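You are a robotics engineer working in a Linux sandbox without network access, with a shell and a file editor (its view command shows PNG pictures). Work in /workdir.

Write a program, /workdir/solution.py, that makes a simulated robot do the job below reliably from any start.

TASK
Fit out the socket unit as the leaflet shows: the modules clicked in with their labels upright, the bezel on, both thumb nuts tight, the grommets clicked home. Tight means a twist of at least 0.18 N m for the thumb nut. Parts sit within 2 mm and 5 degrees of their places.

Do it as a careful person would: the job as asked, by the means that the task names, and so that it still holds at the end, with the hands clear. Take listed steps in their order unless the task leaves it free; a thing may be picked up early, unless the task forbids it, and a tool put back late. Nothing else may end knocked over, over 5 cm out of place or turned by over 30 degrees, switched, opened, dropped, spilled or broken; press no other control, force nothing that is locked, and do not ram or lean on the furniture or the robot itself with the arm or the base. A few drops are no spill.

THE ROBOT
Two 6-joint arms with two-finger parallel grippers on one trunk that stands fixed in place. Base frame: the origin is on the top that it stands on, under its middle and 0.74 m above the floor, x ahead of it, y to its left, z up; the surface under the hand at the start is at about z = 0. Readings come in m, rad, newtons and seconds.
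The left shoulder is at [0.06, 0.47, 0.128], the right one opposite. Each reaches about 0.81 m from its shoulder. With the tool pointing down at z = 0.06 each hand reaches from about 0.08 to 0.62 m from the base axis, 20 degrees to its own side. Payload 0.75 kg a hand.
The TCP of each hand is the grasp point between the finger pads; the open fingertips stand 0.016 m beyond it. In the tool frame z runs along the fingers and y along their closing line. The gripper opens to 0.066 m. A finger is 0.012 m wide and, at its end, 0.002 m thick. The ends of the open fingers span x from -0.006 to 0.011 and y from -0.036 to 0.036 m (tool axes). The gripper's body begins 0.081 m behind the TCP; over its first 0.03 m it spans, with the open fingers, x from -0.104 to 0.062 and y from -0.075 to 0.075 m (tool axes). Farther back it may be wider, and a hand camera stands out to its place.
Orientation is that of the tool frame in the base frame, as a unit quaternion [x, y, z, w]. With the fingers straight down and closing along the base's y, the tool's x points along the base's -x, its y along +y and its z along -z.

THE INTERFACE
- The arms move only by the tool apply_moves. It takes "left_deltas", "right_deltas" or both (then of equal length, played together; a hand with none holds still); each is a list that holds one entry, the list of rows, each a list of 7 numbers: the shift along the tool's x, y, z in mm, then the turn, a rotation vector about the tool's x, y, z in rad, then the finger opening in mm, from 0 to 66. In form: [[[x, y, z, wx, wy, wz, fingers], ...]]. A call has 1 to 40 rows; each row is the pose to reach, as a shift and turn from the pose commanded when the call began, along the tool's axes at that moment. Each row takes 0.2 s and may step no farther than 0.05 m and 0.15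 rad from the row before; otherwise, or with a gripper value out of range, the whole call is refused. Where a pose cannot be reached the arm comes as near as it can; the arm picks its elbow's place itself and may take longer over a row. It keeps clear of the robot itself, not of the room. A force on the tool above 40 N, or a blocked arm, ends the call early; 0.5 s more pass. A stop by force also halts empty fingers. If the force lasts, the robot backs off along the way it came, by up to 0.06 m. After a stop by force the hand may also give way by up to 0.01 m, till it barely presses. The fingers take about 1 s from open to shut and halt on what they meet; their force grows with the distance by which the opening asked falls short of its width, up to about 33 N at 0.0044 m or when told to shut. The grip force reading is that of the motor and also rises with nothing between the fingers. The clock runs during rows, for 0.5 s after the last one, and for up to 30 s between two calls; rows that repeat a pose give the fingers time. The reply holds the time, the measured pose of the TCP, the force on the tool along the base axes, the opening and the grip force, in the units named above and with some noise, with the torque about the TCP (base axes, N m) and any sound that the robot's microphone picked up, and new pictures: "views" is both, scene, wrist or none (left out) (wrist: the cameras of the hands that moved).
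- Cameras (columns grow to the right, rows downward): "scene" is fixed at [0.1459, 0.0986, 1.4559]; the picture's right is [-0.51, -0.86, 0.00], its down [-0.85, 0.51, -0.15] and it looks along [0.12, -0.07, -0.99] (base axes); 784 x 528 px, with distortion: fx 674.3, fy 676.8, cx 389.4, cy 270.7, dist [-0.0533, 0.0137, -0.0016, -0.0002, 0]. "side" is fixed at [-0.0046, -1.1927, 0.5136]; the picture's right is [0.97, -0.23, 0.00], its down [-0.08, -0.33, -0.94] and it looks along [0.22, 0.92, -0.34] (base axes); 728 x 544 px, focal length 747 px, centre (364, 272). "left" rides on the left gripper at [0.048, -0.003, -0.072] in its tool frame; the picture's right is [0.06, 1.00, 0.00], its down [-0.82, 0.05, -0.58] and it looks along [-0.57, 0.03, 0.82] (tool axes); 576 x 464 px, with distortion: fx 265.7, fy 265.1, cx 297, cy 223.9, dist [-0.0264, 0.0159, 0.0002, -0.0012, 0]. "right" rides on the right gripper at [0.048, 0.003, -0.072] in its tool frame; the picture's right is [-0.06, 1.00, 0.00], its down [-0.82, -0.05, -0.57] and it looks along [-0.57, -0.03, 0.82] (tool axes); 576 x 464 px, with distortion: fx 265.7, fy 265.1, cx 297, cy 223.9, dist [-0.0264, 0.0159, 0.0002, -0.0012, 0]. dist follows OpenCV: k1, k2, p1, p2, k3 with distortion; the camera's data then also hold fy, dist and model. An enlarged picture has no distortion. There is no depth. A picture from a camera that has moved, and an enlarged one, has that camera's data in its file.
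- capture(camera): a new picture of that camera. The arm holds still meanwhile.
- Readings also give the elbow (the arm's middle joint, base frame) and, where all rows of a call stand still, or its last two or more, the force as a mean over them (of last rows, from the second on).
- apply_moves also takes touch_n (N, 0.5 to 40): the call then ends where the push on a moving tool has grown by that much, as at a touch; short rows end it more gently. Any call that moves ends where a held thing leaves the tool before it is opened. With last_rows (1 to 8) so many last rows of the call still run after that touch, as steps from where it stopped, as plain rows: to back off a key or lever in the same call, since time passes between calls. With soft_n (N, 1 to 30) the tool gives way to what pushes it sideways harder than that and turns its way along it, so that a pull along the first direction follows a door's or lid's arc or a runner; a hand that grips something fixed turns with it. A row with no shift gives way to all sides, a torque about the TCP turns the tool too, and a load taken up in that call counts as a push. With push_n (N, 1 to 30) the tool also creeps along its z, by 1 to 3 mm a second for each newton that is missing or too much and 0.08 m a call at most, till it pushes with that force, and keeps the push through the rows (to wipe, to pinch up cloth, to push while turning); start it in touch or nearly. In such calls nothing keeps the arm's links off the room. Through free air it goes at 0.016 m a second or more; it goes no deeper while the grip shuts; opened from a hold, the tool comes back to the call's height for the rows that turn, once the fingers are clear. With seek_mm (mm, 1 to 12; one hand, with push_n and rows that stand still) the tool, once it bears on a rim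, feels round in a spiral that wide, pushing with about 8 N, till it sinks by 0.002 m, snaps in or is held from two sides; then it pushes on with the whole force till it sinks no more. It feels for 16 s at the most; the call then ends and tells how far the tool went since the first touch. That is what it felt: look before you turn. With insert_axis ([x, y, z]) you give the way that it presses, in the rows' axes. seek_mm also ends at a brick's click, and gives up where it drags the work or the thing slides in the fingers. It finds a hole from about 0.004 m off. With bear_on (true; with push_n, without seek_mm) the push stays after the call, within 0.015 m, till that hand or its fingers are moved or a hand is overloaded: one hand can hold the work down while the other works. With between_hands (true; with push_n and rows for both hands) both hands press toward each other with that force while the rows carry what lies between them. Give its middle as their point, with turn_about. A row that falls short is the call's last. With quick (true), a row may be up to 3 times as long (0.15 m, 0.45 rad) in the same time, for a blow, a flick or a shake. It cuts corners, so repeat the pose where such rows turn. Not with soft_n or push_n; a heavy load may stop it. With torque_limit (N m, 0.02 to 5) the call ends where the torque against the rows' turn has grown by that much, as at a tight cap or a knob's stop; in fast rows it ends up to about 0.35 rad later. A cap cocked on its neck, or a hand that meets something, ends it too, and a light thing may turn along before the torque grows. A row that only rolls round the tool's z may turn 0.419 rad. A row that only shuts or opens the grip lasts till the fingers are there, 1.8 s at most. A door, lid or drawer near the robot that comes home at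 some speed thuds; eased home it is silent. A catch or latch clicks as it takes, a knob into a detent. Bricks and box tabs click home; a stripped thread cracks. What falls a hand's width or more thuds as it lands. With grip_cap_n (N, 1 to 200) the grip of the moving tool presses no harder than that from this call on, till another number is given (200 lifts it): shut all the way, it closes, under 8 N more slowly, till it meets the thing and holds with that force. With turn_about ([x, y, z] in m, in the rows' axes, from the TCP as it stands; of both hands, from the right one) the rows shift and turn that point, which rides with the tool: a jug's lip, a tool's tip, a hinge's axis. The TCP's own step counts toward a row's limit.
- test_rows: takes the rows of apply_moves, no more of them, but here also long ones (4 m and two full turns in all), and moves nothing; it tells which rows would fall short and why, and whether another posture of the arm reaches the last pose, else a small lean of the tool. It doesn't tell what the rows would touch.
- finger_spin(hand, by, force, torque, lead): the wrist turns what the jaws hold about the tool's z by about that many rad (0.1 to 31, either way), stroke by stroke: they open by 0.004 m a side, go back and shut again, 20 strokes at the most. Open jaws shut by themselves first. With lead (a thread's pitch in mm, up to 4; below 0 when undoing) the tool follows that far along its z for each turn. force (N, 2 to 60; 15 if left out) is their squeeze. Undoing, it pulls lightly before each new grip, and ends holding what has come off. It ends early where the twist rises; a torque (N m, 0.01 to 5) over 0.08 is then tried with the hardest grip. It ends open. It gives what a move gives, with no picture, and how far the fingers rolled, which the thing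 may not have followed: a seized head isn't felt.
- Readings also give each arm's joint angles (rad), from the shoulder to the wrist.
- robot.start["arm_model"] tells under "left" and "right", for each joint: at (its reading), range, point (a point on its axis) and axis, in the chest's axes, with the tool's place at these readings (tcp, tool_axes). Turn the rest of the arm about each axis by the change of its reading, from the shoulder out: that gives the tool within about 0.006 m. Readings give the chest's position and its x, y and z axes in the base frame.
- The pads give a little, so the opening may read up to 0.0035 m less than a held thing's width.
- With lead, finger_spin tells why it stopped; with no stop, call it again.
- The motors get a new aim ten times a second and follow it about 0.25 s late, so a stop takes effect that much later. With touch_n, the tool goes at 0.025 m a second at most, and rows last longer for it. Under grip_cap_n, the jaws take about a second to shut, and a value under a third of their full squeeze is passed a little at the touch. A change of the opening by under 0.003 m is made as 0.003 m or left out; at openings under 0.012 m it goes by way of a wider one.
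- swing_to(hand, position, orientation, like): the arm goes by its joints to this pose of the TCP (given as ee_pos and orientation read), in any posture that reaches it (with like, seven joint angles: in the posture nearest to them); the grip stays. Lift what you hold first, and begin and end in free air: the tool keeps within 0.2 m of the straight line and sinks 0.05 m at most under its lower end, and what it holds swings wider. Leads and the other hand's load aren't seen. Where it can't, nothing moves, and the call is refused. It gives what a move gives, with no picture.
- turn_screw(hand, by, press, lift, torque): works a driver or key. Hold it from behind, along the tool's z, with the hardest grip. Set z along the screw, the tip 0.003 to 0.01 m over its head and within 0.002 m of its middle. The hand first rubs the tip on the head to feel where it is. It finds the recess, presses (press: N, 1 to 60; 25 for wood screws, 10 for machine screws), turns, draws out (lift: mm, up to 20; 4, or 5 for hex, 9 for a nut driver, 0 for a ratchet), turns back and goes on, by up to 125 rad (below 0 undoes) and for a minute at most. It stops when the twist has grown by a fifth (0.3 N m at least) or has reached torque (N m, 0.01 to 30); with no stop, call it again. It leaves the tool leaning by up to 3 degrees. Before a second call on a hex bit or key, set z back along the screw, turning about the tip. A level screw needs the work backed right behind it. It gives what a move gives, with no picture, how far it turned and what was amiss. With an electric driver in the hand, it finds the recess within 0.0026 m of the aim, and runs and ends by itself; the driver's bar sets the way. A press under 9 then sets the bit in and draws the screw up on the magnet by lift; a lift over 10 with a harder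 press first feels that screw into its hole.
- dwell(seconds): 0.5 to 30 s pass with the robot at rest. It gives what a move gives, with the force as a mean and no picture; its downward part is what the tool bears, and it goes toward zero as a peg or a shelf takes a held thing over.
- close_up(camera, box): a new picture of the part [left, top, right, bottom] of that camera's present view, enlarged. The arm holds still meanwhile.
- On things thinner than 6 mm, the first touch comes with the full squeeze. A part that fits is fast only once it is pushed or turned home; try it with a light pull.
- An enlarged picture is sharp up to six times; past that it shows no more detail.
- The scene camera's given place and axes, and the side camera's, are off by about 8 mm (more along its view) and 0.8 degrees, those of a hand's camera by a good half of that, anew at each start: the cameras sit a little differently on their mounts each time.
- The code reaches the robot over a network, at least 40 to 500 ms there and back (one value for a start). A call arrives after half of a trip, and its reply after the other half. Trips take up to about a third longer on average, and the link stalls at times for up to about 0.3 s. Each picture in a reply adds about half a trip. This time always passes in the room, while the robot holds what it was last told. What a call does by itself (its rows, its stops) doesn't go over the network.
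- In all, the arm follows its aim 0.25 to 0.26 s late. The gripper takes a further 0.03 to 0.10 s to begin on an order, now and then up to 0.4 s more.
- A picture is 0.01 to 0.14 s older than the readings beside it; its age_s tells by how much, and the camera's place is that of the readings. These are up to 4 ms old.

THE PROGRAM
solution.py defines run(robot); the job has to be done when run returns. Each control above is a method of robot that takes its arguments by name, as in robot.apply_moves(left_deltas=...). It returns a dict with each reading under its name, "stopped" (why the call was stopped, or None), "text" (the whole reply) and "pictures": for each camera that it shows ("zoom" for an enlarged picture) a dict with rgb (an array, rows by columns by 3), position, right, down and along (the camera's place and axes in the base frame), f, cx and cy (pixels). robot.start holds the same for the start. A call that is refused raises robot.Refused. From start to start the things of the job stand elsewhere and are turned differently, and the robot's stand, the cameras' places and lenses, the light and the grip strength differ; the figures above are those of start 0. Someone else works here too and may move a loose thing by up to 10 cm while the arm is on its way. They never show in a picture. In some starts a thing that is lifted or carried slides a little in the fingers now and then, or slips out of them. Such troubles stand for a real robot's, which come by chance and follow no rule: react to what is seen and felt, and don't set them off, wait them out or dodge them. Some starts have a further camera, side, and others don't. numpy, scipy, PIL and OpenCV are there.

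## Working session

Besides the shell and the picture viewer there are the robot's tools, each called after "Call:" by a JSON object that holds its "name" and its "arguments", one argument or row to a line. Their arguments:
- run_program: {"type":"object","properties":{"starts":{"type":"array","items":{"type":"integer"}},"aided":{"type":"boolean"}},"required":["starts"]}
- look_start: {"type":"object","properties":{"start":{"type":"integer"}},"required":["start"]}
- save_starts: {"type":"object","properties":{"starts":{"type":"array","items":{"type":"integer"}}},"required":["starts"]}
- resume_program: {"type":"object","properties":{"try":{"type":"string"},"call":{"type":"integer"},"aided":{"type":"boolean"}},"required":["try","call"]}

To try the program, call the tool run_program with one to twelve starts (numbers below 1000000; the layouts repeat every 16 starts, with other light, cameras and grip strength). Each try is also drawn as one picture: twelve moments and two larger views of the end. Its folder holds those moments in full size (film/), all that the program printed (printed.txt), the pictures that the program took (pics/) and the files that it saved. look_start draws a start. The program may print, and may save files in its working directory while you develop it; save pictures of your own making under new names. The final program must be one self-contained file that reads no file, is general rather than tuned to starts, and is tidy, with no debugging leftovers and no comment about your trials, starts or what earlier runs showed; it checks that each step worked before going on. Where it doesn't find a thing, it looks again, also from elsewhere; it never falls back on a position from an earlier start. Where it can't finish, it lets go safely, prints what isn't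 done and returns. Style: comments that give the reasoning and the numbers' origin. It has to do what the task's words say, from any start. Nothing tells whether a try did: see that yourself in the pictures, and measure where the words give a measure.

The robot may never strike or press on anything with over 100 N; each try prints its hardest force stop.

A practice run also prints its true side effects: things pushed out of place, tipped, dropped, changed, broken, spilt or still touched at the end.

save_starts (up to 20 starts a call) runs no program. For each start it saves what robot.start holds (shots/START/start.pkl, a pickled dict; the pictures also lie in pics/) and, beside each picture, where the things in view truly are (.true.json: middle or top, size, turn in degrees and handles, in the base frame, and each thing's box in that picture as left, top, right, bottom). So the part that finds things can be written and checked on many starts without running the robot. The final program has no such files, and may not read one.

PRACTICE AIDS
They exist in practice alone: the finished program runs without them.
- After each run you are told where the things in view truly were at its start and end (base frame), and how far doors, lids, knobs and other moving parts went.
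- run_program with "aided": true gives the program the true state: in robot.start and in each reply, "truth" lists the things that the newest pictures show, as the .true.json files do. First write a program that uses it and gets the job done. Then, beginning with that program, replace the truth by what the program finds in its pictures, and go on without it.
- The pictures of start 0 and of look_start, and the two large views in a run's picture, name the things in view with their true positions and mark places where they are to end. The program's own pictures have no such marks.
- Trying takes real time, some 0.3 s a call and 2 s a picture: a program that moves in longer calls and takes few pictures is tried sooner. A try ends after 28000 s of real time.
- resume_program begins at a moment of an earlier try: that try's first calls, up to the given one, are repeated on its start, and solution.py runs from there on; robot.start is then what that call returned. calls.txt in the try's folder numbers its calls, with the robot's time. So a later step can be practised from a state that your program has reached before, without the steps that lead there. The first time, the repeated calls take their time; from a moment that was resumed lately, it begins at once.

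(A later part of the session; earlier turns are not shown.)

```bash
cd /workdir && cat src/f_cal.py src/g_bench.py
```

```text
# ---------------------------------------------------------------- room to move

# The robot's own stand, measured in its pictures: the foot and the leaning pole, and the arms' bases.
STAND = ([drum(102, 0, 38), drum(74, 0, 95, -8)]
         + [drum(46, 0, z + 40, -0.36 * (z - 50), sides=12) for z in range(90, 500, 20)]
         + [prism for y in (-470, 470)
            for prism in (drum(205, 0, 20, 60, y), drum(135, 0, 85, 60, y), drum(110, 0, 180, 60, y))])


class Relief:
    """How high a point has to be, over each millimetre of the table, to keep clear of all obstacles."""
    MARGINS = (3, 7, 12, 24)        # mm: for fingertips, fingers, the hand's body, and with room to spare
    CORNER, SIZE = np.array([-400, -800]), (1300, 1600)

    def __init__(self, prisms, left, right):
        self.maps = np.empty((4, *self.SIZE), np.int16)
        prisms = sorted((p / MM for p in prisms), key=lambda p: p[:, 2].max())
        for heights, margin in zip(self.maps, self.MARGINS):
            heights[:] = min(margin, 9)
            for prism in prisms:
                foot = cv2.convexHull(np.round(prism[:, :2] - self.CORNER)[:, ::-1].astype(np.int32))
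                top = int(prism[:, 2].max()) + margin
                cv2.fillConvexPoly(heights, foot, top)
                cv2.polylines(heights, [foot], True, top, 2 * margin)
        self.maps[:, :, :int(right / MM) - self.CORNER[1]] = 2000
        self.maps[:, :, int(left / MM) - self.CORNER[1]:] = 2000

    def spare(self, poses, points, ranks):
        """For each pose, the least height (m) to spare under points that ride with it."""
        world = (np.float32(poses[:, :3, :3] / MM) @ np.float32(points.T)) + np.float32(poses[:, :3, 3:] / MM)
        row, column = (np.clip(world[:, k] - self.CORNER[k] + 0.5, 0, self.SIZE[k] - 1).astype(np.int32)
                       for k in (0, 1))
        return (world[:, 2] - self.maps[ranks, row, column]).min(axis=1) * MM


@functools.cache
def hand_points(opening):
    """Points all over the hand (opening in mm), and which of the margins each has to keep."""
    fingers = []
    for prism in finger_prisms(opening * MM):
        base, tip = prism[4:8], prism[8:]
        for share in (0, 0.08, 0.18, 0.3, 0.45, 0.6, 0.8, 1):
            ring = tip + (base - tip) * share
            fingers += [*ring, *(ring + np.roll(ring, 1, axis=0)) / 2]
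    body = np.vstack([outline(prism, 18 * MM) for prism in HAND_BODY[:3]] + [HAND_BODY[3]])
    body = body[(body[:, 2] > -0.1) | (np.abs(body[:, 0]) > 0.03) | (np.abs(body[:, 1]) > 0.07)]
    points = np.vstack([fingers, body])
    return points, np.digitize(-points[:, 2], (0.0, 0.055))


def reachable(arm, q):
    """Whether joint angles keep clear of the limits, of a stretched elbow and of a straight wrist."""
    low, high = arm.chain.limits.T
    return (((q > low + 0.05) & (q < high - 0.05)).all(axis=-1)
            & (q[..., 2] > 0.5) & (q[..., 2] < 2.98) & (q[..., 4] > 0.3) & (np.abs(q[..., 3]) < 2.0))


# ---------------------------------------------------------------- calibration

# What the robot's description leads one to expect of six joint offsets and of the camera's mount.
USUAL_ERRORS = np.array([.02, .007, .007, .05, .04, .06, .003, .003, .005, .006, .006, .006])


def viewpoints(arm, housing, relief, count):
    """Postures from which pictures of the housing tell the most about the arm's errors."""
    random = np.random.default_rng(0)
    poses = []
    for _ in range(2500):
        R = turn(np.r_[random.normal(0, 0.35, 2), 0]) @ turn(Z * random.uniform(-np.pi, np.pi)) @ DOWN
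        # The fingers hide the picture's lower part, so the housing is put above its middle.
        sight = np.array([random.uniform(-0.35, -0.1), random.uniform(-0.3, 0.3), 1]) * random.uniform(0.2, 0.27)
        if -(R[:3, :3] @ sight)[2] > 0.82 * norm(sight):        # from lower down, bevels falsify its edges
            poses.append(shift(housing[:3, 3] - R[:3, :3] @ (arm.mount[:3, 3] + sight)) @ R)
    poses = np.array(poses)
    q = arm.joints(poses)
    q = q[reachable(arm, q) & (np.abs(q[:, 3]) < 1.3) & (relief.spare(poses, hand_points(66)[0], 3) > 0.02)]
    T, points, axes = arm.chain.forward(q)
    # How the housing seems to move with each error, in units of what a picture resolves.
    eye, axes_of_tool = (T @ arm.mount)[:, None, :3, 3], np.swapaxes(T[:, :3, :3], 1, 2)
    effects = np.concatenate([np.concatenate(pair, axis=2) for pair in (
        (np.cross(axes, housing[:3, 3] - points), axes), (axes_of_tool, 0 * axes_of_tool),
        (np.cross(axes_of_tool, housing[:3, 3] - eye), axes_of_tool))], axis=1)
    effects = np.concatenate([effects * USUAL_ERRORS[:, None], np.tile(0.03 * np.eye(6)[[0, 1, 5]], (len(q), 1, 1))], axis=1)
    effects /= (4e-4, 4e-4, 6e-4, 5e-3, 5e-3, 2e-3)
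    gains, known, chosen = effects @ np.swapaxes(effects, 1, 2), np.eye(15), []
    for _ in range(count):
        worth = np.linalg.slogdet(known + gains)[1]
        worth[chosen] = 0
        chosen.append(int(worth.argmax()))
        known = known + gains[chosen[-1]]
    return sorted(q[chosen], key=lambda joints: joints[5])


def sight_housing(view, shape, housing, sure):
    """The housing in a hand's picture; before any calibration it may seem 50 mm and 8 degrees off."""
    turns, radius = ((-2, 0, 2), 0.025) if sure else (np.arange(-12, 13, 2), 0.07)
    found = search(view, shape, [housing @ turn(Z * a * DEG) for a in turns], radius, scale=700)
    fits = []
    for _, T in found[:1 if sure else 3]:
        # The bays' edges lie close together, so the coarse rounds start from several distances.
        for depth in (0,) if sure else (-0.012, 0, 0.012):
            start = shift(depth * view.pose[:3, 2]) @ T
            fits.append(refine([view], shape, start, doubt([10] * 3, [4] * 3),
                               widths=np.array([4, 3, 2, 1.2, 0.6, 0.3, 0.2]) * MM))
    return max(fits, key=lambda fit: fit.support, default=Fit(housing))


def solve_calibration(sightings, housing):
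    """Joint offsets and camera mounts under which all sightings agree on one level housing.

    sightings holds, for each arm, a list of views with the housing's fit in the camera's frame.
    Gives the housing's pose, and for each arm how badly each sighting agrees (1 is usual).
    """
    arms = [arm for arm in sightings if sightings[arm]]
    floor = doubt([0.3] * 3, [0.12] * 3)
    weights = {arm: np.array([np.linalg.cholesky(np.linalg.inv(np.linalg.inv(fit.information) + floor)).T
                              for _, fit in sightings[arm]]) for arm in arms}

    def unpack(x):
        return nudge(housing, np.r_[x[:2], 0, 0, 0, x[2]]), x[3:].reshape(-1, 12)

    def misses(arm, error, pose):
        q = np.array([view.q for view, _ in sightings[arm]])
        seen = np.array([fit.pose for _, fit in sightings[arm]])
        found = arm.chain.pose(q + error[:6]) @ nudge(MOUNTS[arm.name], error[6:]) @ seen
        turns = Rotation.from_matrix(found[:, :3, :3] @ pose[:3, :3].T).as_rotvec()
        return np.einsum("nij,nj->ni", weights[arm], np.c_[found[:, :3, 3] - pose[:3, 3], turns])

    def residual(x):
        pose, errors = unpack(x)
        return np.concatenate([x[:3] / (0.02, 0.02, 0.03), (errors / USUAL_ERRORS).ravel(),
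                               *(misses(arm, error, pose).ravel() for arm, error in zip(arms, errors))])

    pose, errors = unpack(least_squares(residual, 3 + 12 * len(arms), rounds=6))
    for arm, error in zip(arms, errors):
        arm.offsets, arm.mount = error[:6], nudge(MOUNTS[arm.name], error[6:])
    return pose, {arm: norm(misses(arm, error, pose)) / np.sqrt(6) for arm, error in zip(arms, errors)}


# ---------------------------------------------------------------- finding things

TABLE = np.stack(np.meshgrid(np.arange(-0.1, 0.68, 0.004), np.arange(-0.68, 0.68, 0.004), [0.014],
                             indexing="ij"), axis=-1)[:, :, 0]
SURE = 0.6          # a search's score is above 0.7 on the thing itself, and below 0.5 on others


def likely_places(view, kind, others):
    """Places on the table that stand out by the kind's colour, the likeliest first."""
    colours = sample(view.rgb, view.project(TABLE))
    share, wood = (colour_map(colours, name) * (view.margin(TABLE) > 0) for name in (kind.colour, "wood"))
    response = (cv2.blur(share, (5, 5)) - cv2.blur(share, (21, 21))) * np.minimum(2 * cv2.blur(wood, (25, 25)), 1)
    places = []
    for _ in range(60):
        row, column = np.unravel_index(response.argmax(), response.shape)
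        if response[row, column] < 0.08 or len(places) == 5:
            break
        if view.clear(TABLE[row, column][None], [*view.blockers, *others], -5 * MM)[0]:
            places.append(TABLE[row, column])
        cv2.circle(response, (int(column), int(row)), 8, 0, -1)
    return places


def fit_near(view, thing, poses, radius, others):
    """The best fit of a thing near one of these poses on the table: its score and its pose."""
    shape = thing.shape
    size = norm(shape.corners - shape.middle).max()
    scale, alone = np.clip(60 / size, 600, 1800), size < 0.05
    others = [planes for planes in others if view.hides(planes, carry(poses[0], shape.middle), size + radius)]
    best = (0.0, poses[0])
    for _, T in search(view, shape, poses, radius, others, scale, alone)[:3]:
        # It rests on the table, so only a camera's errors make it seem tilted or at another height.
        T = refine([view], shape, T, doubt([5, 5, 3], [0.6, 0.6, 5]), thing.kind.rested(T), others,
                   widths=np.array([2, 1.2, 0.6, 0.3, 0.2]) * MM).pose
        best = max([best, *search(view, shape, [T], 0.0, others, scale, alone)], key=lambda result: result[0])
    return best


def swivelled(thing, pose, angles):
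    """A pose turned by each of some angles (degrees) about the upright through the thing's middle."""
    middle = carry(pose, thing.shape.middle)
    return [shift(middle) @ turn(Z * a * DEG) @ shift(-middle) @ pose for a in angles]


def fit_anywhere(view, thing, middle, radius, others=()):
    """A large thing, looked for at all headings within a radius of a point."""
    poses = [shift(*middle, 0) @ T for T in thing.kind.headings(thing.kind.rests[0], 5)]
    poses = [T for T in poses if view.shows(thing.shape, T, thing.shape.points).sum() > 0.3 * len(thing.shape.points)]
    found = search(view, thing.shape, poses, radius, scale=300) if poses else []
    return max((fit_near(view, thing, swivelled(thing, T, (0, -3, 3)), 0.025, others) for _, T in found[:4]),
               key=lambda result: result[0], default=(0.0, None))


class Bench:
    """What is known of the table, and the moves and looks that keep it up to date."""

    def __init__(self, robot):
        self.robot = robot
        self.scene = Camera(robot, "scene")
        self.arms = [Arm(robot, "left"), Arm(robot, "right")]
        self.housing = Thing("housing", HOUSING)
        self.parts = parts_list()
        self.bezel = next(part for part in self.parts if part.kind is BEZEL)
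        self.scenery = []

    def loose(self):
        """The things that lie on the table by themselves."""
        held = [arm.load for arm in self.arms]
        return [self.housing] + [part for part in self.parts if not part.fitted and part not in held]

    def known(self, but=None):
        return [thing for thing in self.loose() + self.scenery if thing.pose is not None and thing is not but]

    def solids(self, but=None):
        return [planes for thing in self.known(but) for planes in thing.solids()]

    def relief(self, but=None):
        prisms = [carry(thing.pose, prism) for thing in self.known(but) for prism in thing.shape.prisms]
        # Walls may stand at the table's ends, so the hands stay near the span of the shoulders and the parts.
        ys = [thing.middle()[1] for thing in self.loose() if thing.pose is not None]
        return Relief(STAND + prisms, max([0.55] + [y + 0.1 for y in ys]), min([-0.55] + [y - 0.1 for y in ys]))

    # ------------------------------------------------------------ travel

    def travel(self, arm, T):
        """Take the tool to T by the lowest of several ways that clears everything, load included."""
        for other in self.arms:
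            if other is not arm:
                self.park(other)
        self.route(arm, arm.joints(T))

    def route(self, arm, goal):
        relief = self.relief()
        points, ranks = hand_points(round(max(arm.opening, arm.asked) / MM))
        if arm.load:
            load = carry(arm.hold, np.vstack([outline(prism, 12 * MM) for prism in arm.load.shape.prisms]))
            points, ranks = np.vstack([points, load]), np.r_[ranks, np.ones(len(load), int)]

        def lifted(q, height):
            T = raised(arm.chain.pose(q + arm.offsets), height)
            for _ in range(12):         # higher up the reach is shorter, so draw in till it is enough
                if reachable(arm, arm.joints(T)):
                    return arm.joints(T)
                T[:2, 3] += (hub[:2, 3] - T[:2, 3]) * 0.15
            return q

        hub = shift(0.3, 0.5 * arm.chain.shoulder[1], 0.22) @ DOWN
        ways = [[]] + [[lifted(arm.q, h), lifted(goal, h)] for h in (0.03, 0.06, 0.1, 0.16)]
        # A turn of the wrist that sweeps too near something is made over the middle of the arm's own side.
        ways += [[way[0], *(np.r_[arm.joints(hub)[:5], q[5]] for q in way), way[1]] for way in ways[2:]]
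        best = None
        for way in ways:
            stops = [arm.q, *way, goal]
            path = np.vstack([way_between(a, b) for a, b in zip(stops, stops[1:])])
            fine = np.vstack([path, (path[1:] + path[:-1]) / 2]) + arm.offsets
            poses = arm.chain.pose(fine)
            # Between its ends a way has to keep the next wider margins.
            ends = np.minimum(*(norm(fine - arm.offsets - q) for q in (arm.q, goal))) < 0.12
            spare = np.where(ends, relief.spare(poses, points, ranks), relief.spare(poses, points, ranks + 1)).min()
            if best is None or spare > best[0]:
                best = (spare, path)
            if spare > 0.008:
                break
        if best[0] < -0.02:
            raise Mishap(f"the {arm.name} arm has no clear way")
        arm.follow(best[1])

    def parking(self, arm):
        """High over its own base, an arm hides nothing and is out of the other one's way."""
        return arm.joints(shift(0.21, 0.96 * arm.chain.shoulder[1], 0.33) @ DOWN)

    def park(self, arm):
        if norm(arm.q - self.parking(arm)) > 0.2:
            self.route(arm, self.parking(arm))

    # ------------------------------------------------------------ looking

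    def overview(self, points=None):
        view = self.scene.look(points)
        view.blockers = [planes for arm in self.arms for planes in arm.shadow()]
        return view

    def spot(self, thing, wide, look):
        """Look for a thing in a wide view, and check the likeliest places in enlarged ones."""
        others, kind = self.solids(thing), thing.kind
        thing.read = False
        if kind in (HOUSING, BEZEL):
            score, pose = fit_anywhere(wide, thing, (0.28, 0.0), 0.38)
            if score > 0.5:
                score, pose = fit_near(look(thing.around(0.02, pose)), thing, [pose], 0.01, others)
            thing.pose = pose if score > SURE else None
            return
        for place in likely_places(wide, kind, others + list(map(planes_of, STAND))):
            view = look(cube(place, 0.045))
            poses = [shift(*place[:2], 0) @ T for rest in kind.rests for T in kind.headings(rest, 10)]
            score, pose = fit_near(view, thing, poses, 0.028, others)
            if score > SURE:
                thing.pose = pose
                return

    def find(self):
        """Look for all things whose places aren't known: from above, then with the hands' cameras."""
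        def missing():
            # Large things come first and dark ones last, when the modules' dark bodies are accounted for.
            return sorted((t for t in self.loose() if t.pose is None),
                          key=lambda t: (t.kind not in (HOUSING, BEZEL), t.kind.colour == "dark"))

        if missing():
            for arm in self.arms:
                self.park(arm)
            wide = self.overview()
            for thing in missing():
                self.spot(thing, wide, self.overview)
                thing.watched = thing.pose is not None
        for arm in self.arms:
            for bearing, reach in itertools.product((0, 45, 90), (0.22, 0.4)):
                if missing() and not arm.load:
                    way = turn(-Z * np.sign(arm.chain.shoulder[1]) * bearing * DEG)
                    self.travel(arm, shift(arm.chain.shoulder * (1, 1, 0)) @ way @ shift(reach, 0, 0.22)
                                @ turn(Y * 0.3) @ DOWN)
                    wide = arm.look()
                    for thing in missing():
                        self.spot(thing, wide, arm.look)

    def undisturbed(self):
        """Whether all that the scene camera can see is still in its place; what isn't counts as lost."""
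        wide = self.overview()
        for thing in self.loose():
            if thing.pose is None or not thing.watched:
                continue
            shape, others = thing.shape, self.solids(thing)
            around = carry(thing.pose, (shape.points - shape.middle) * 1.3 + shape.middle)
            if wide.open_to(around).mean() < 0.9:
                continue
            if fit_near(wide, thing, [thing.pose], 0.012, others)[0] < SURE:
                view = self.overview(thing.around(0.02))
                if fit_near(view, thing, swivelled(thing, thing.pose, (0, -5, 5)), 0.012, others)[0] < SURE - 0.1:
                    thing.pose = None
        return all(thing.pose is not None for thing in self.loose() if thing.watched)

    # ------------------------------------------------------------ getting ready

    def survey(self):
        """Find the housing and what stands round the work, calibrate on the housing, find the parts."""
        for arm in self.arms:
            arm.swing(self.parking(arm))
        wide = self.overview()
        self.spot(self.housing, wide, self.overview)
        if self.housing.pose is None:
            raise Mishap("the housing wasn't found")
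        for kind, middle in ((LEAFLET, (0.62, 0.0)), (CARTON, (0.62, 0.4)), (CARTON, (0.62, -0.4))):
            thing = Thing("scenery", kind)
            score, thing.pose = fit_anywhere(wide, thing, middle, 0.25)
            self.scenery += [thing] if score > 0.45 else []
        self.calibrate()
        # The scene camera's error is what makes the housing seem to be elsewhere.
        view = self.overview(self.housing.around(0.04))
        lever = np.eye(6)
        lever[:3, 3:] = np.cross(np.eye(3), self.housing.pose[:3, 3] - view.pose[:3, 3]).T
        _, pose = fit_near(view, self.housing, swivelled(self.housing, self.housing.pose, (0, -2, 2)), 0.04, ())
        seen = refine([view], HOUSING.shape, pose, lever @ doubt([8, 8, 12], [0.6] * 3) @ lever.T, self.housing.pose)
        self.scene.fix = self.housing.pose @ inv(seen.pose)
        for thing in self.scenery:
            thing.pose = level(self.scene.fix @ thing.pose, thing.pose[2, 3])
        self.housing.watched = True
        self.find()
        if self.bezel.pose is not None:
            self.scenery.append(Thing("bezel rest", REST))
            self.scenery[-1].pose = level(self.bezel.pose, 14 * MM)

    def calibrate(self):
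        """The hands truly lie up to 7 degrees from where they are read; the housing serves as a gauge."""
        sightings = {arm: [] for arm in self.arms}
        shape, housing = HOUSING.shape, level(self.housing.pose, HOUSING_TOP)

        def sight(arm, view, sure):
            fit = sight_housing(view, shape, housing, sure)
            fit.pose = inv(view.pose) @ fit.pose
            return [(view, fit)] if fit.support > 0.45 else []

        for arm in self.arms:
            for q in viewpoints(arm, housing, self.relief(), 9):
                sure = len(sightings[arm]) > 1
                self.travel(arm, arm.chain.pose(q + arm.offsets))
                sightings[arm] += sight(arm, arm.look(carry(housing, shape.corners * 1.1) if sure else None), sure)
                if sightings[arm]:
                    housing, _ = solve_calibration(sightings, housing)
            self.park(arm)
        # The first pictures were read with poor knowledge, so all are read again, and odd ones left out.
        for arm in self.arms:
            views, sightings[arm] = [view for view, _ in sightings[arm]], []
            for view in views:
                view.pose = arm.chain.pose(view.q + arm.offsets) @ arm.mount
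                view.blockers = placed(view.pose @ inv(arm.mount), map(planes_of, finger_prisms(arm.opening)))
                sightings[arm] += sight(arm, view, True)
        housing, misses = solve_calibration(sightings, housing)
        sightings = {arm: [s for s, miss in zip(sightings[arm], misses[arm]) if miss < 2.5] for arm in self.arms}
        self.housing.pose, misses = solve_calibration(sightings, housing)
        self.misses = misses
```

```bash
cd /workdir && cat src/h_plan.py src/i_do.py exp/devkit.py exp/e2.py exp/e3.py tmp/d3.py
```

```text
# ---------------------------------------------------------------- which hand, which grasp, by which way

HOVER = 55 * MM             # over a grasp, so that the fingertips and their load pass over all loose parts
GAPE = 14 * MM              # how much wider than a part the fingers open round it
REGRASP = 3.0               # the cost of setting a part down to take it anew; an awkward grasp costs 1 to 2


def awkwardness(arm, relief, tools, opening):
    """A cost for each of some poses of the tool: infinite where the arm can't come down to it."""
    q = arm.joints(tools)
    costs = np.full(len(tools), np.inf)
    able = np.flatnonzero(reachable(arm, q) & reachable(arm, arm.joints(raised(tools, HOVER))))
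    points, ranks = hand_points(round(min(opening, WIDE) / MM))
    for chunk in np.array_split(able, 1 + len(able) // 500):
        spare = relief.spare(tools[chunk], points, ranks)
        chunk, spare = chunk[spare > 0], spare[spare > 0]
        cramped = relief.spare(tools[chunk], points, ranks + 1) < np.minimum(spare, 0.01) - 0.014
        _, _, elbow, forearm, bend, roll = q[chunk].T
        costs[chunk] = (0.6 * (1 + tools[chunk, 2, 2]) + 0.8 * cramped + np.maximum(0.5 - spare / 0.008, 0)
                        + 0.15 * forearm ** 2 + 0.02 * roll ** 2 + 2 * np.maximum(np.abs(roll) - 2.7, 0)
                        + 2 * np.maximum(0.9 - elbow, 0) + 2 * np.maximum(elbow - 2.7, 0)
                        + 2 * np.maximum(0.6 - bend, 0))
    return costs


class Plan:
    """The cheapest way to bring a part to its seat, if need be by free spots where it is taken anew.

    A module that lies on its side has to be stood up in that way, and a part that the housing's
    nearer arm can't reach is passed on. Tables of costs run over poses, arms and grasps.
    """

    def __init__(self, bench, part):
        self.arms, self.part, self.kind = bench.arms, part, part.kind
        self.relief, self.housing = bench.relief(but=part), bench.housing.pose

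    def costs(self, poses, grasps, same, gape=GAPE):
        """The table of costs, and for each entry which of the turns in `same` gives it."""
        tools = np.array(poses)[:, None, None] @ np.array(same)[:, None] @ np.array([g.pose for g in grasps])
        # The fingers close level, and the hand comes from at least 25 degrees above the table.
        fair = (np.abs(tools[..., 2, 1]) < 0.2) & (tools[..., 2, 2] < -0.42)
        widths = np.array([g.width for g in grasps])
        table = np.full((len(self.arms), *fair.shape), np.inf)
        for (arm, costs), width in itertools.product(zip(self.arms, table), set(widths)):
            chosen = fair & (widths == width)
            if chosen.any():
                costs[chosen] = awkwardness(arm, self.relief, tools[chosen], width + gape)
        return np.swapaxes(table.min(axis=2), 0, 1), np.swapaxes(table.argmin(axis=2), 0, 1)

    def seats(self):
        """While its face hasn't been read, a part may as well be the other way round."""
        same = self.kind.same
        return same if self.part.read or len(same) > 1 else [np.eye(4), turn(Z * np.pi)]

    def finishing(self, grasps):
        """The cost of fitting it from each grasp; it is let go before the fingers meet its neighbours."""
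        lift = min(14 * MM, self.kind.entry - 9 * MM)
        costs, which = self.costs([raised(self.housing @ self.part.seat, lift)], grasps, self.seats(), 8 * MM)
        lean = np.abs([g.lean for g in grasps])
        return np.where(lean > (0 if self.kind is NUT else 32), np.inf, costs[0] + lean / 25), which[0]

    def spots(self, rests):
        """Poses on the table with free room round them."""
        size = norm((self.part.shape.corners - self.part.shape.middle)[:, :2]).max()
        places = np.array([shift(x, y, 0.01) for x in np.arange(0.1, 0.52, 0.05) for y in np.arange(-0.4, 0.41, 0.05)])
        disc = np.vstack([drum(2 * size / MM * share, 0, 0)[:24] for share in (0.3, 0.6, 0.8, 1)])
        places = places[self.relief.spare(places, disc, 3) > 0]
        return [raised(place, -0.01) @ turn(Z * angle * DEG) @ rest for place in places for rest in rests
                for angle in range(0, 1 if self.kind.period == 1 and abs(rest[2, 2]) > 0.9 else 360, 30)]

    def outlooks(self):
        """Ever fuller answers to what is left to pay from each grasp and from each spot."""
        held = self.finishing(self.kind.grasps)[0]
        yield held, [], np.zeros(0)
        for rests in (self.kind.rests[:1], self.kind.rests):
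            spots = self.spots(rests)
            if spots:
                costs = self.costs(spots, self.kind.grasps, self.kind.same)[0]
                # The arms are best known near the housing, and the way on from there is short.
                costs += 1.5 * norm(np.array(spots)[:, :2, 3] - self.housing[:2, 3])[:, None, None]
                for _ in range(3):
                    lying = REGRASP + (costs + held).min(axis=(1, 2))
                    held = np.minimum(held, (costs + lying[:, None, None]).min(axis=0))
                yield held, spots, lying

    def taking(self):
        """The arm, the grasp and the tool's pose with which to take the part."""
        costs, which = (table[0] for table in self.costs([self.part.pose], self.kind.grasps, self.kind.same))
        for (held, _, _), good in zip(self.outlooks(), (REGRASP, 1e3, 1e3)):
            total = costs + held + [[self.part.tried[arm, g] for g in self.kind.grasps] for arm in self.arms]
            a, g = np.unravel_index(total.argmin(), total.shape)
            if total[a, g] < good:
                grasp = self.kind.grasps[g]
                return self.arms[a], grasp, self.part.pose @ self.kind.same[which[a, g]] @ grasp.pose
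        raise Mishap(f"no way was found to take the {self.part.name} to its place")

    def bringing(self, arm):
        """Where the arm is to bring what it holds: a turn of its seat, or else None and a spot."""
        grasp, a = copy.copy(arm.grasp), self.arms.index(arm)
        grasp.pose = inv(arm.hold)
        direct, which = (table[a, 0] for table in self.finishing([grasp]))
        direct = direct if self.part.read else np.inf
        for _, spots, lying in self.outlooks() if direct > REGRASP else ():
            if spots:
                costs, turns = (table[:, a, 0] for table in self.costs(spots, [grasp], self.kind.same))
                k = (costs + lying).argmin()
                if costs[k] + lying[k] < direct:
                    return None, spots[k] @ self.kind.same[turns[k]]
                if direct < np.inf:
                    break
        if direct == np.inf:
            raise Mishap(f"no place was found for the {self.part.name}")
        return self.kind.same[which], None


# ---------------------------------------------------------------- handling the parts

class Fitter(Bench):
    """Takes the parts one by one and fits them."""

    def measure(self, arm, thing):
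        """A close look with a hand's camera; the scene camera may have been 15 mm off."""
        view = arm.look(thing.around(0.015))
        score, pose = fit_near(view, thing, swivelled(thing, thing.pose, range(-8, 9, 4)), 0.02, self.solids(thing))
        if score < SURE - 0.1:
            thing.pose = None
            raise Mishap(f"the {thing.name} isn't where it was")
        thing.pose = pose
        return view

    def take(self, part):
        arm, grasp, tool = Plan(self, part).taking()
        for _ in range(4):
            arm.asked = min(grasp.width + GAPE, WIDE)
            self.travel(arm, raised(tool, HOVER))
            if not self.undisturbed():
                raise Mishap("something has been moved")
            before, way = part.pose, inv(part.pose) @ tool
            view = self.measure(arm, part)
            self.read_face(view, part)
            if norm(gap(before, part.pose)[3:]) < 0.3:
                tool = part.pose @ way
                if awkwardness(arm, self.relief(but=part), tool[None], grasp.width + GAPE)[0] < np.inf:
                    break
            arm, grasp, tool = Plan(self, part).taking()
        else:
            raise Mishap(f"the {part.name} can't be taken")
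        part.tried[arm, grasp] += 0.3
        arm.line(raised(tool, 0.6 * HOVER))
        arm.line(tool)
        arm.settle(tool, 1 * MM)
        arm.grip(0)
        arm.load, arm.grasp, arm.hold = part, grasp, inv(grasp.pose)
        if not -5 * MM < arm.opening - grasp.width < 2.5 * MM:
            raise Mishap(f"the fingers missed the {part.name}")
        arm.line(raised(tool, HOVER))
        self.inspect(arm)
        return arm

    def read_face(self, view, part):
        pickle.dump((view.__dict__, part.pose), open("face_%s_%d.pkl" % (part.name.replace(" ", "_"), DBG["n"]), "wb"))
        part.read = part.pose[2, 2] > 0.9

    def inspect(self, arm, view=None):
        """How the part lies in the fingers: the pads set it square, but it can slide and swivel on them."""
        part = arm.load
        view = view or arm.look(part.around(0.01, arm.pose @ arm.hold))
        fit = refine([view], part.shape, view.tool @ arm.hold, doubt([3, 1.5, 3], [0.7, 5, 0.7], view.tool),
                     widths=np.array([2.5, 1.5, 0.8, 0.4, 0.2, 0.2]) * MM)
        if fit.support < 0.3:
            raise Mishap(f"the {part.name} doesn't lie in the fingers as it should")
        arm.hold = inv(view.tool) @ fit.pose

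    def release(self, arm, gape=8 * MM):
        part, pose = arm.load, arm.pose @ arm.hold
        arm.load = None
        arm.grip(arm.grasp.width + gape)
        part.pose = pose

    def set_down(self, arm, spot):
        part = arm.load
        self.travel(arm, raised(spot, HOVER) @ inv(arm.hold))
        self.inspect(arm)
        tool = spot @ inv(arm.hold)
        arm.line(raised(tool, 8 * MM))
        arm.settle(raised(tool, 8 * MM), 1.5 * MM)
        # Aimed 4 mm into the table, the soft arm sets it down with some 4 N, even if the height is a little off.
        arm.line(raised(tool, -4 * MM), step=6 * MM, free=False)
        self.release(arm, GAPE)
        part.pose = part.kind.rested(part.pose)
        arm.line(raised(tool, HOVER))

    def sight(self, arm, place):
        """One picture shows both the part in the fingers and the housing round its place."""
        housing, part = self.housing, arm.load
        view = arm.look(np.vstack([cube(place, 0.04), part.around(0.005, arm.pose @ arm.hold)]))
        self.inspect(arm, view)
        fit = refine([view], housing.shape, housing.pose, doubt([1.2] * 3, [0.3] * 3), None,
                     placed(view.tool @ arm.hold, part.shape.solids), np.array([2, 1.2, 0.6, 0.3, 0.2]) * MM)
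        if fit.support < 0.35:
            raise Mishap("the housing isn't where it was")
        housing.pose = fit.pose

    def line_up(self, arm, same):
        """Bring the part to 3 mm over its hole; gives the tool's pose for any height over the seat."""
        part = arm.load

        def tool(lift):
            return self.housing.pose @ raised(part.seat @ same, lift) @ inv(arm.hold)

        entry = part.kind.entry
        self.travel(arm, tool(entry + 35 * MM))
        self.measure_housing(arm)
        # At 13 mm it is still above the caps next to it, between which it has 2 mm of room.
        for lift, within in ((entry + 13 * MM, 1.2 * MM), (entry + 3 * MM, 0.7 * MM)):
            for _ in range(3):
                arm.line(tool(lift))
                arm.settle(tool(lift), within)
                before = tool(lift)
                self.sight(arm, (self.housing.pose @ part.seat)[:3, 3])
                if norm(gap(before, tool(lift))[:3]) < 1.5 * MM:
                    break
            arm.settle(tool(lift), within)
        return tool

    def lower(self, arm, tool, lift):
        """Aim the tool at that height; gives the height that it has truly reached."""
        arm.line(tool(lift), step=5 * MM, free=False)
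        return gap(tool(0), arm.pose)[2]

    def plug_in(self, arm, same):
        part = arm.load
        entry = part.kind.entry
        for _ in range(4):
            tool = self.line_up(arm, same)
            if self.lower(arm, tool, entry - 8 * MM) < entry - 3 * MM:
                break
            arm.line(tool(entry + 15 * MM))
        else:
            raise Mishap(f"the {part.name} won't go into its place")
        lift = self.lower(arm, tool, 11 * MM)
        self.release(arm)
        part.seat = part.seat @ same
        arm.line(tool(lift + 35 * MM))
        self.press(part, arm)

    def proud(self, arm, part):
        """How far a part that is in its place stands above its seat."""
        seat = self.housing.pose @ part.seat
        view = arm.look(part.around(0.02, seat))
        fits = [refine([view], part.shape, raised(seat, lift), doubt([0.7, 0.7, 3], [1, 1, 1]), None, self.housing.solids(),
                       np.array([1.5, 0.8, 0.4, 0.2]) * MM) for lift in (0, 5 * MM, 11 * MM)]
        return gap(seat, max(fits, key=lambda fit: fit.support).pose)[2]

    def press(self, part, near):
        """Click a part home with the upright fingers of the arm that has the easier reach."""
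        pushes, relief = part.kind.pushes, self.relief(but=part)
        tools = self.housing.pose @ raised(part.seat, 8 * MM) @ np.array([push.pose for push in pushes])
        costs = [awkwardness(arm, relief, tools, pushes[0].width) + 0.3 * (arm is not near)
                 + 0.1 * np.abs(arm.joints(tools)[:, 5] - arm.q[5])
                 + 10 * max(norm((tools[0, :3, 3] - arm.chain.shoulder)[:2]) - 0.45, 0) for arm in self.arms]
        a, k = np.unravel_index(np.argmin(costs), np.shape(costs))
        arm = self.arms[a]

        def tool(lift):
            return self.housing.pose @ raised(part.seat, lift) @ pushes[k].pose

        arm.asked = pushes[k].width
        self.travel(arm, tool(70 * MM))
        self.measure_housing(arm, part.solids())
        lift = self.proud(arm, part)
        arm.line(tool(lift + 5 * MM))
        arm.settle(tool(lift + 5 * MM), 0.9 * MM)
        self.lower(arm, tool, lift - 3 * MM)
        P('   touch', arm.name, norm((tools[0, :3, 3] - arm.chain.shoulder)[:2]), lift, gap(tool(0), arm.pose) * 1000, arm.force)
        for force in (14, 18, 22, 26, 30, 34):
            arm.bear(tool(gap(tool(0), arm.pose)[2]), force)
            P('   press', force, gap(tool(0), arm.pose) * 1000, arm.force, arm.reply[arm.name + '_moment'], sound(arm.reply))
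            if "snap" in arm.reply["text"] or arm.force[2] > 33:
                break
        arm.line(tool(70 * MM))
        P('   proud', self.proud(arm, part))
        part.fitted = True
        self.housing.shape = self.housing.shape.joined(part.shape, part.seat)

    def fit(self, part):
        for _ in range(6):
            self.find()
            arm = self.take(part)
            same, spot = Plan(self, part).bringing(arm)
            P(part.name, arm.name, arm.grasp.yaw, arm.grasp.lean, arm.grasp.flip, None if spot is None else spot[:3, 3])
            if spot is None:
                return self.plug_in(arm, same)
            self.set_down(arm, spot)

    def measure_housing(self, arm, others=()):
        view, housing = arm.look(), self.housing
        if arm.load:
            self.inspect(arm, view)
            others = placed(view.tool @ arm.hold, arm.load.shape.solids)
        score, pose = fit_near(view, housing, swivelled(housing, housing.pose, (0, -2, 2)), 0.012, others)
        if score < SURE - 0.15:
            housing.pose = None
            raise Mishap("the housing isn't where it was")
        housing.pose = pose


# ================================================================ development only
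import threading, os, sys, time, pickle
np.set_printoptions(precision=2, suppress=True, linewidth=200)
def watchdog(sec):
    def f():
        threading.Event().wait(sec); print('WATCHDOG', flush=True); os._exit(3)
    threading.Thread(target=f, daemon=True).start()
class Spy:
    """Logs every call."""
    def __init__(s, robot):
        s._r = robot; s.first = s.start = robot.start; s.before = 0; s.Refused = robot.Refused; s.log = []; s.truth = {}; s.note(robot.start); s.t0=time.time(); s.spent={}
    def note(s, r):
        for t in r.get('truth') or []: s.truth.setdefault(t['name'], []); 
        names = {t['name'] for t in r.get('truth') or []}
        s.latest = r.get('truth') or getattr(s, 'latest', [])
    def __getattr__(s, name):
        f = getattr(s._r, name)
        def call(**k):
            t = time.time(); r = f(**k); s.note(r); dt=time.time()-t
            a=s.spent.setdefault(name,[0,0.]); a[0]+=1; a[1]+=dt
            s.log.append((name, k, {a: b for a, b in r.items() if a not in ('pictures',)}, dt)); return r
        return call
def brief(r):
    keep=[l for l in r['text'].split('\n') if not re.match(r'(left|right)[_ ]|chest|t:',l)]
    return ' / '.join(keep)[:600]
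def truth_pose_errors(b, truth):
    out=[]
    for th in b.loose():
        if th.pose is None: out.append(th.name[:8]+':LOST'); continue
        w=th.name.split(); key=w[1] if w[0] in('first','second','blue','yellow') else w[0]
        c=[t for t in truth if key in t['name'] and t['name']!='bezel rest']
        d=min((norm(np.array(t['centre'][:2])-th.middle()[:2]) for t in c),default=-1e-3)
        out.append('%.0f'%(d*1000))
    return ' '.join(out)
def keep(b,name='state.pkl'):
    d=dict(arms=[dict((k,v) for k,v in a.__dict__.items() if k in('offsets','mount','learnt','aim','asked','gains','hold'))|dict(load=a.load and a.load.name) for a in b.arms],
           scene=(b.scene.fix,b.scene.gains),things=[dict((k,v) for k,v in t.__dict__.items() if k not in('kind','shape','tried')) for t in [b.housing]+b.parts],
           scenery=[([LEAFLET,CARTON,REST].index(t.kind),t.pose) for t in b.scenery],start=b.robot.first,calls=len(b.robot.log)+b.robot.before)
    pickle.dump(d,open(name,'wb'))
def revive(robot,path,cls):
    d=pickle.load(open(path,'rb')); now=robot.start; robot.start=robot.first=d['start']; robot.before=d['calls']; b=cls(robot)
    for t,v in zip([b.housing]+b.parts,d['things']): t.__dict__.update(v)
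    r=robot.dwell(seconds=.5) if hasattr(robot,'_r') else None
    for a,v in zip(b.arms,d['arms']):
        a.__dict__.update(v); a.load=next((p for p in b.parts if p.name==v['load']),None)
        if r: a.read(r)
        if a.asked>1: a.asked*=MM
    b.scene.fix,b.scene.gains=d['scene']
    for k,p in d['scenery']: t=Thing('scenery',[LEAFLET,CARTON,REST][k]); t.pose=p; b.scenery.append(t)
    for p in b.parts:
        if p.fitted: b.housing.shape=b.housing.shape.joined(p.shape,p.seat)
    return b

DBG=dict(n=0,on=True,loud=False)
def snap(view,shape,T,label,others=(),size=320):
    DBG['n']+=1
    v=view.around(carry(T,shape.middle),norm(shape.corners-shape.middle).max()+.005,1e9); sc=size/max(v.rgb.shape)
    im=cv2.resize((255*(v.rgb[...,::-1]/255.)**.7).astype('u1'),None,fx=sc,fy=sc,interpolation=cv2.INTER_AREA if sc<1 else cv2.INTER_CUBIC)
    for u in v.project(carry(T,shape.points[v.shows(shape,T,shape.points,others)])): cv2.circle(im,tuple(np.round(((u+.5)*sc-.5)*8).astype(int).tolist()),7,(0,0,255),-1,cv2.LINE_AA,3)
    cv2.putText(im,'%d %s'%(DBG['n'],label),(2,14),0,.45,(255,255,255)); cv2.imwrite('dbg%03d.jpg'%DBG['n'],im)
_refine,_fit_near=refine,fit_near
def refine(views,shape,T,doubt,expected=None,others=(),*a,**k):
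    fit=_refine(views,shape,T,doubt,expected,others,*a,**k); who=sys._getframe(1).f_code.co_name
    if who not in('fit_near','sight_housing','survey') and DBG['on']:
        snap(views[0],shape,fit.pose,'%s %.2f'%(who,fit.support),others)
        if DBG['loud']: print('   ',DBG['n'],who,'%.2f'%fit.support,gap(T,fit.pose)*np.r_[[1000]*3,[57.3]*3])
    return fit
def fit_near(view,thing,poses,radius,others):
    r=_fit_near(view,thing,poses,radius,others); who=sys._getframe(1).f_code.co_name
    if who not in('undisturbed','<genexpr>','spot') or (who=='undisturbed' and r[0]<SURE):
        snap(view,thing.shape,r[1],'%s %.2f'%(who,r[0]),others)
        if DBG['loud']: print('   ',DBG['n'],who,thing.name,'%.2f'%r[0],gap(thing.pose,r[1])*np.r_[[1000]*3,[57.3]*3])
    return r
def sound(r):
    return ' '.join(l for l in r['text'].split('\n') if not re.match(r'(left|right)[_ ]|chest|t:|truth|picture',l))[:300]

_out=[]
def P(*a):
    if not _out: _out.append(open('out.txt','w'))
    print(*[round(x,4) if isinstance(x,float) else x for x in a],file=_out[0],flush=True)
def print(*a,_p=print,**k):
    if 'file' in k or not DBG.get('quiet'): return _p(*a,**k)
    P(*a)
def run(robot):
    watchdog(600); robot=Spy(robot); t0=time.time(); c0=time.process_time()
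    b=Fitter(robot); b.survey(); keep(b)
    tr=robot.start['truth']+robot.capture(camera='scene')['truth']
    t=[t for t in tr if 'housing' in t['name']][0]; Ht=shift(*t['centre'][:2],.045)@turn(Z*t['yaw']*DEG)
    print('H err',gap(Ht,b.housing.pose)[[0,1,5]]*1000,'miss',[np.round(m,1) for m in b.misses.values()],'scenery',len(b.scenery))
    print('err',truth_pose_errors(b,tr), 'calls',len(robot.log)-1)
    for p in b.parts:
        t0=time.process_time()
        try:
            a,g,T=Plan(b,p).taking(); print(p.name[:9],a.name[0],g.yaw,g.lean,g.flip,'%.1fs'%(time.process_time()-t0),end=' | ')
        except Exception as e: print(p.name,repr(e))
def run(robot):
    watchdog(1500); robot=Spy(robot); DBG['quiet']=True; t0=time.time()
    b=revive(robot,'/workdir/runs/008_start16/state.pkl',Fitter)
    try:
        for k,p in enumerate(b.parts[:9]):
            b.fit(p); keep(b,'state%d.pkl'%k); print('DONE',p.name,len(robot.log)+robot.before,round(time.time()-t0))
    finally: pickle.dump(robot.log,open('log.pkl','wb'))
exec(open('dev.py').read())
L=pickle.load(open(sys.argv[1]+'/log.pkl','rb'))
for n,k,r,dt in L[-int(sys.argv[2]):]:
    if n!='apply_moves': print(n); continue
    h=[a for a in k if 'deltas' in a][0].split('_')[0]; rows=k[h+'_deltas'][0]
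    print(len(rows),np.array(rows[-1]),np.array(r[h+'_ee_pos'])*1000,r[h+'_contact_force'],r[h+'_moment'],r[h+'_gripper_width'],[l for l in r['text'].split('\n') if 'heard' in l])
```

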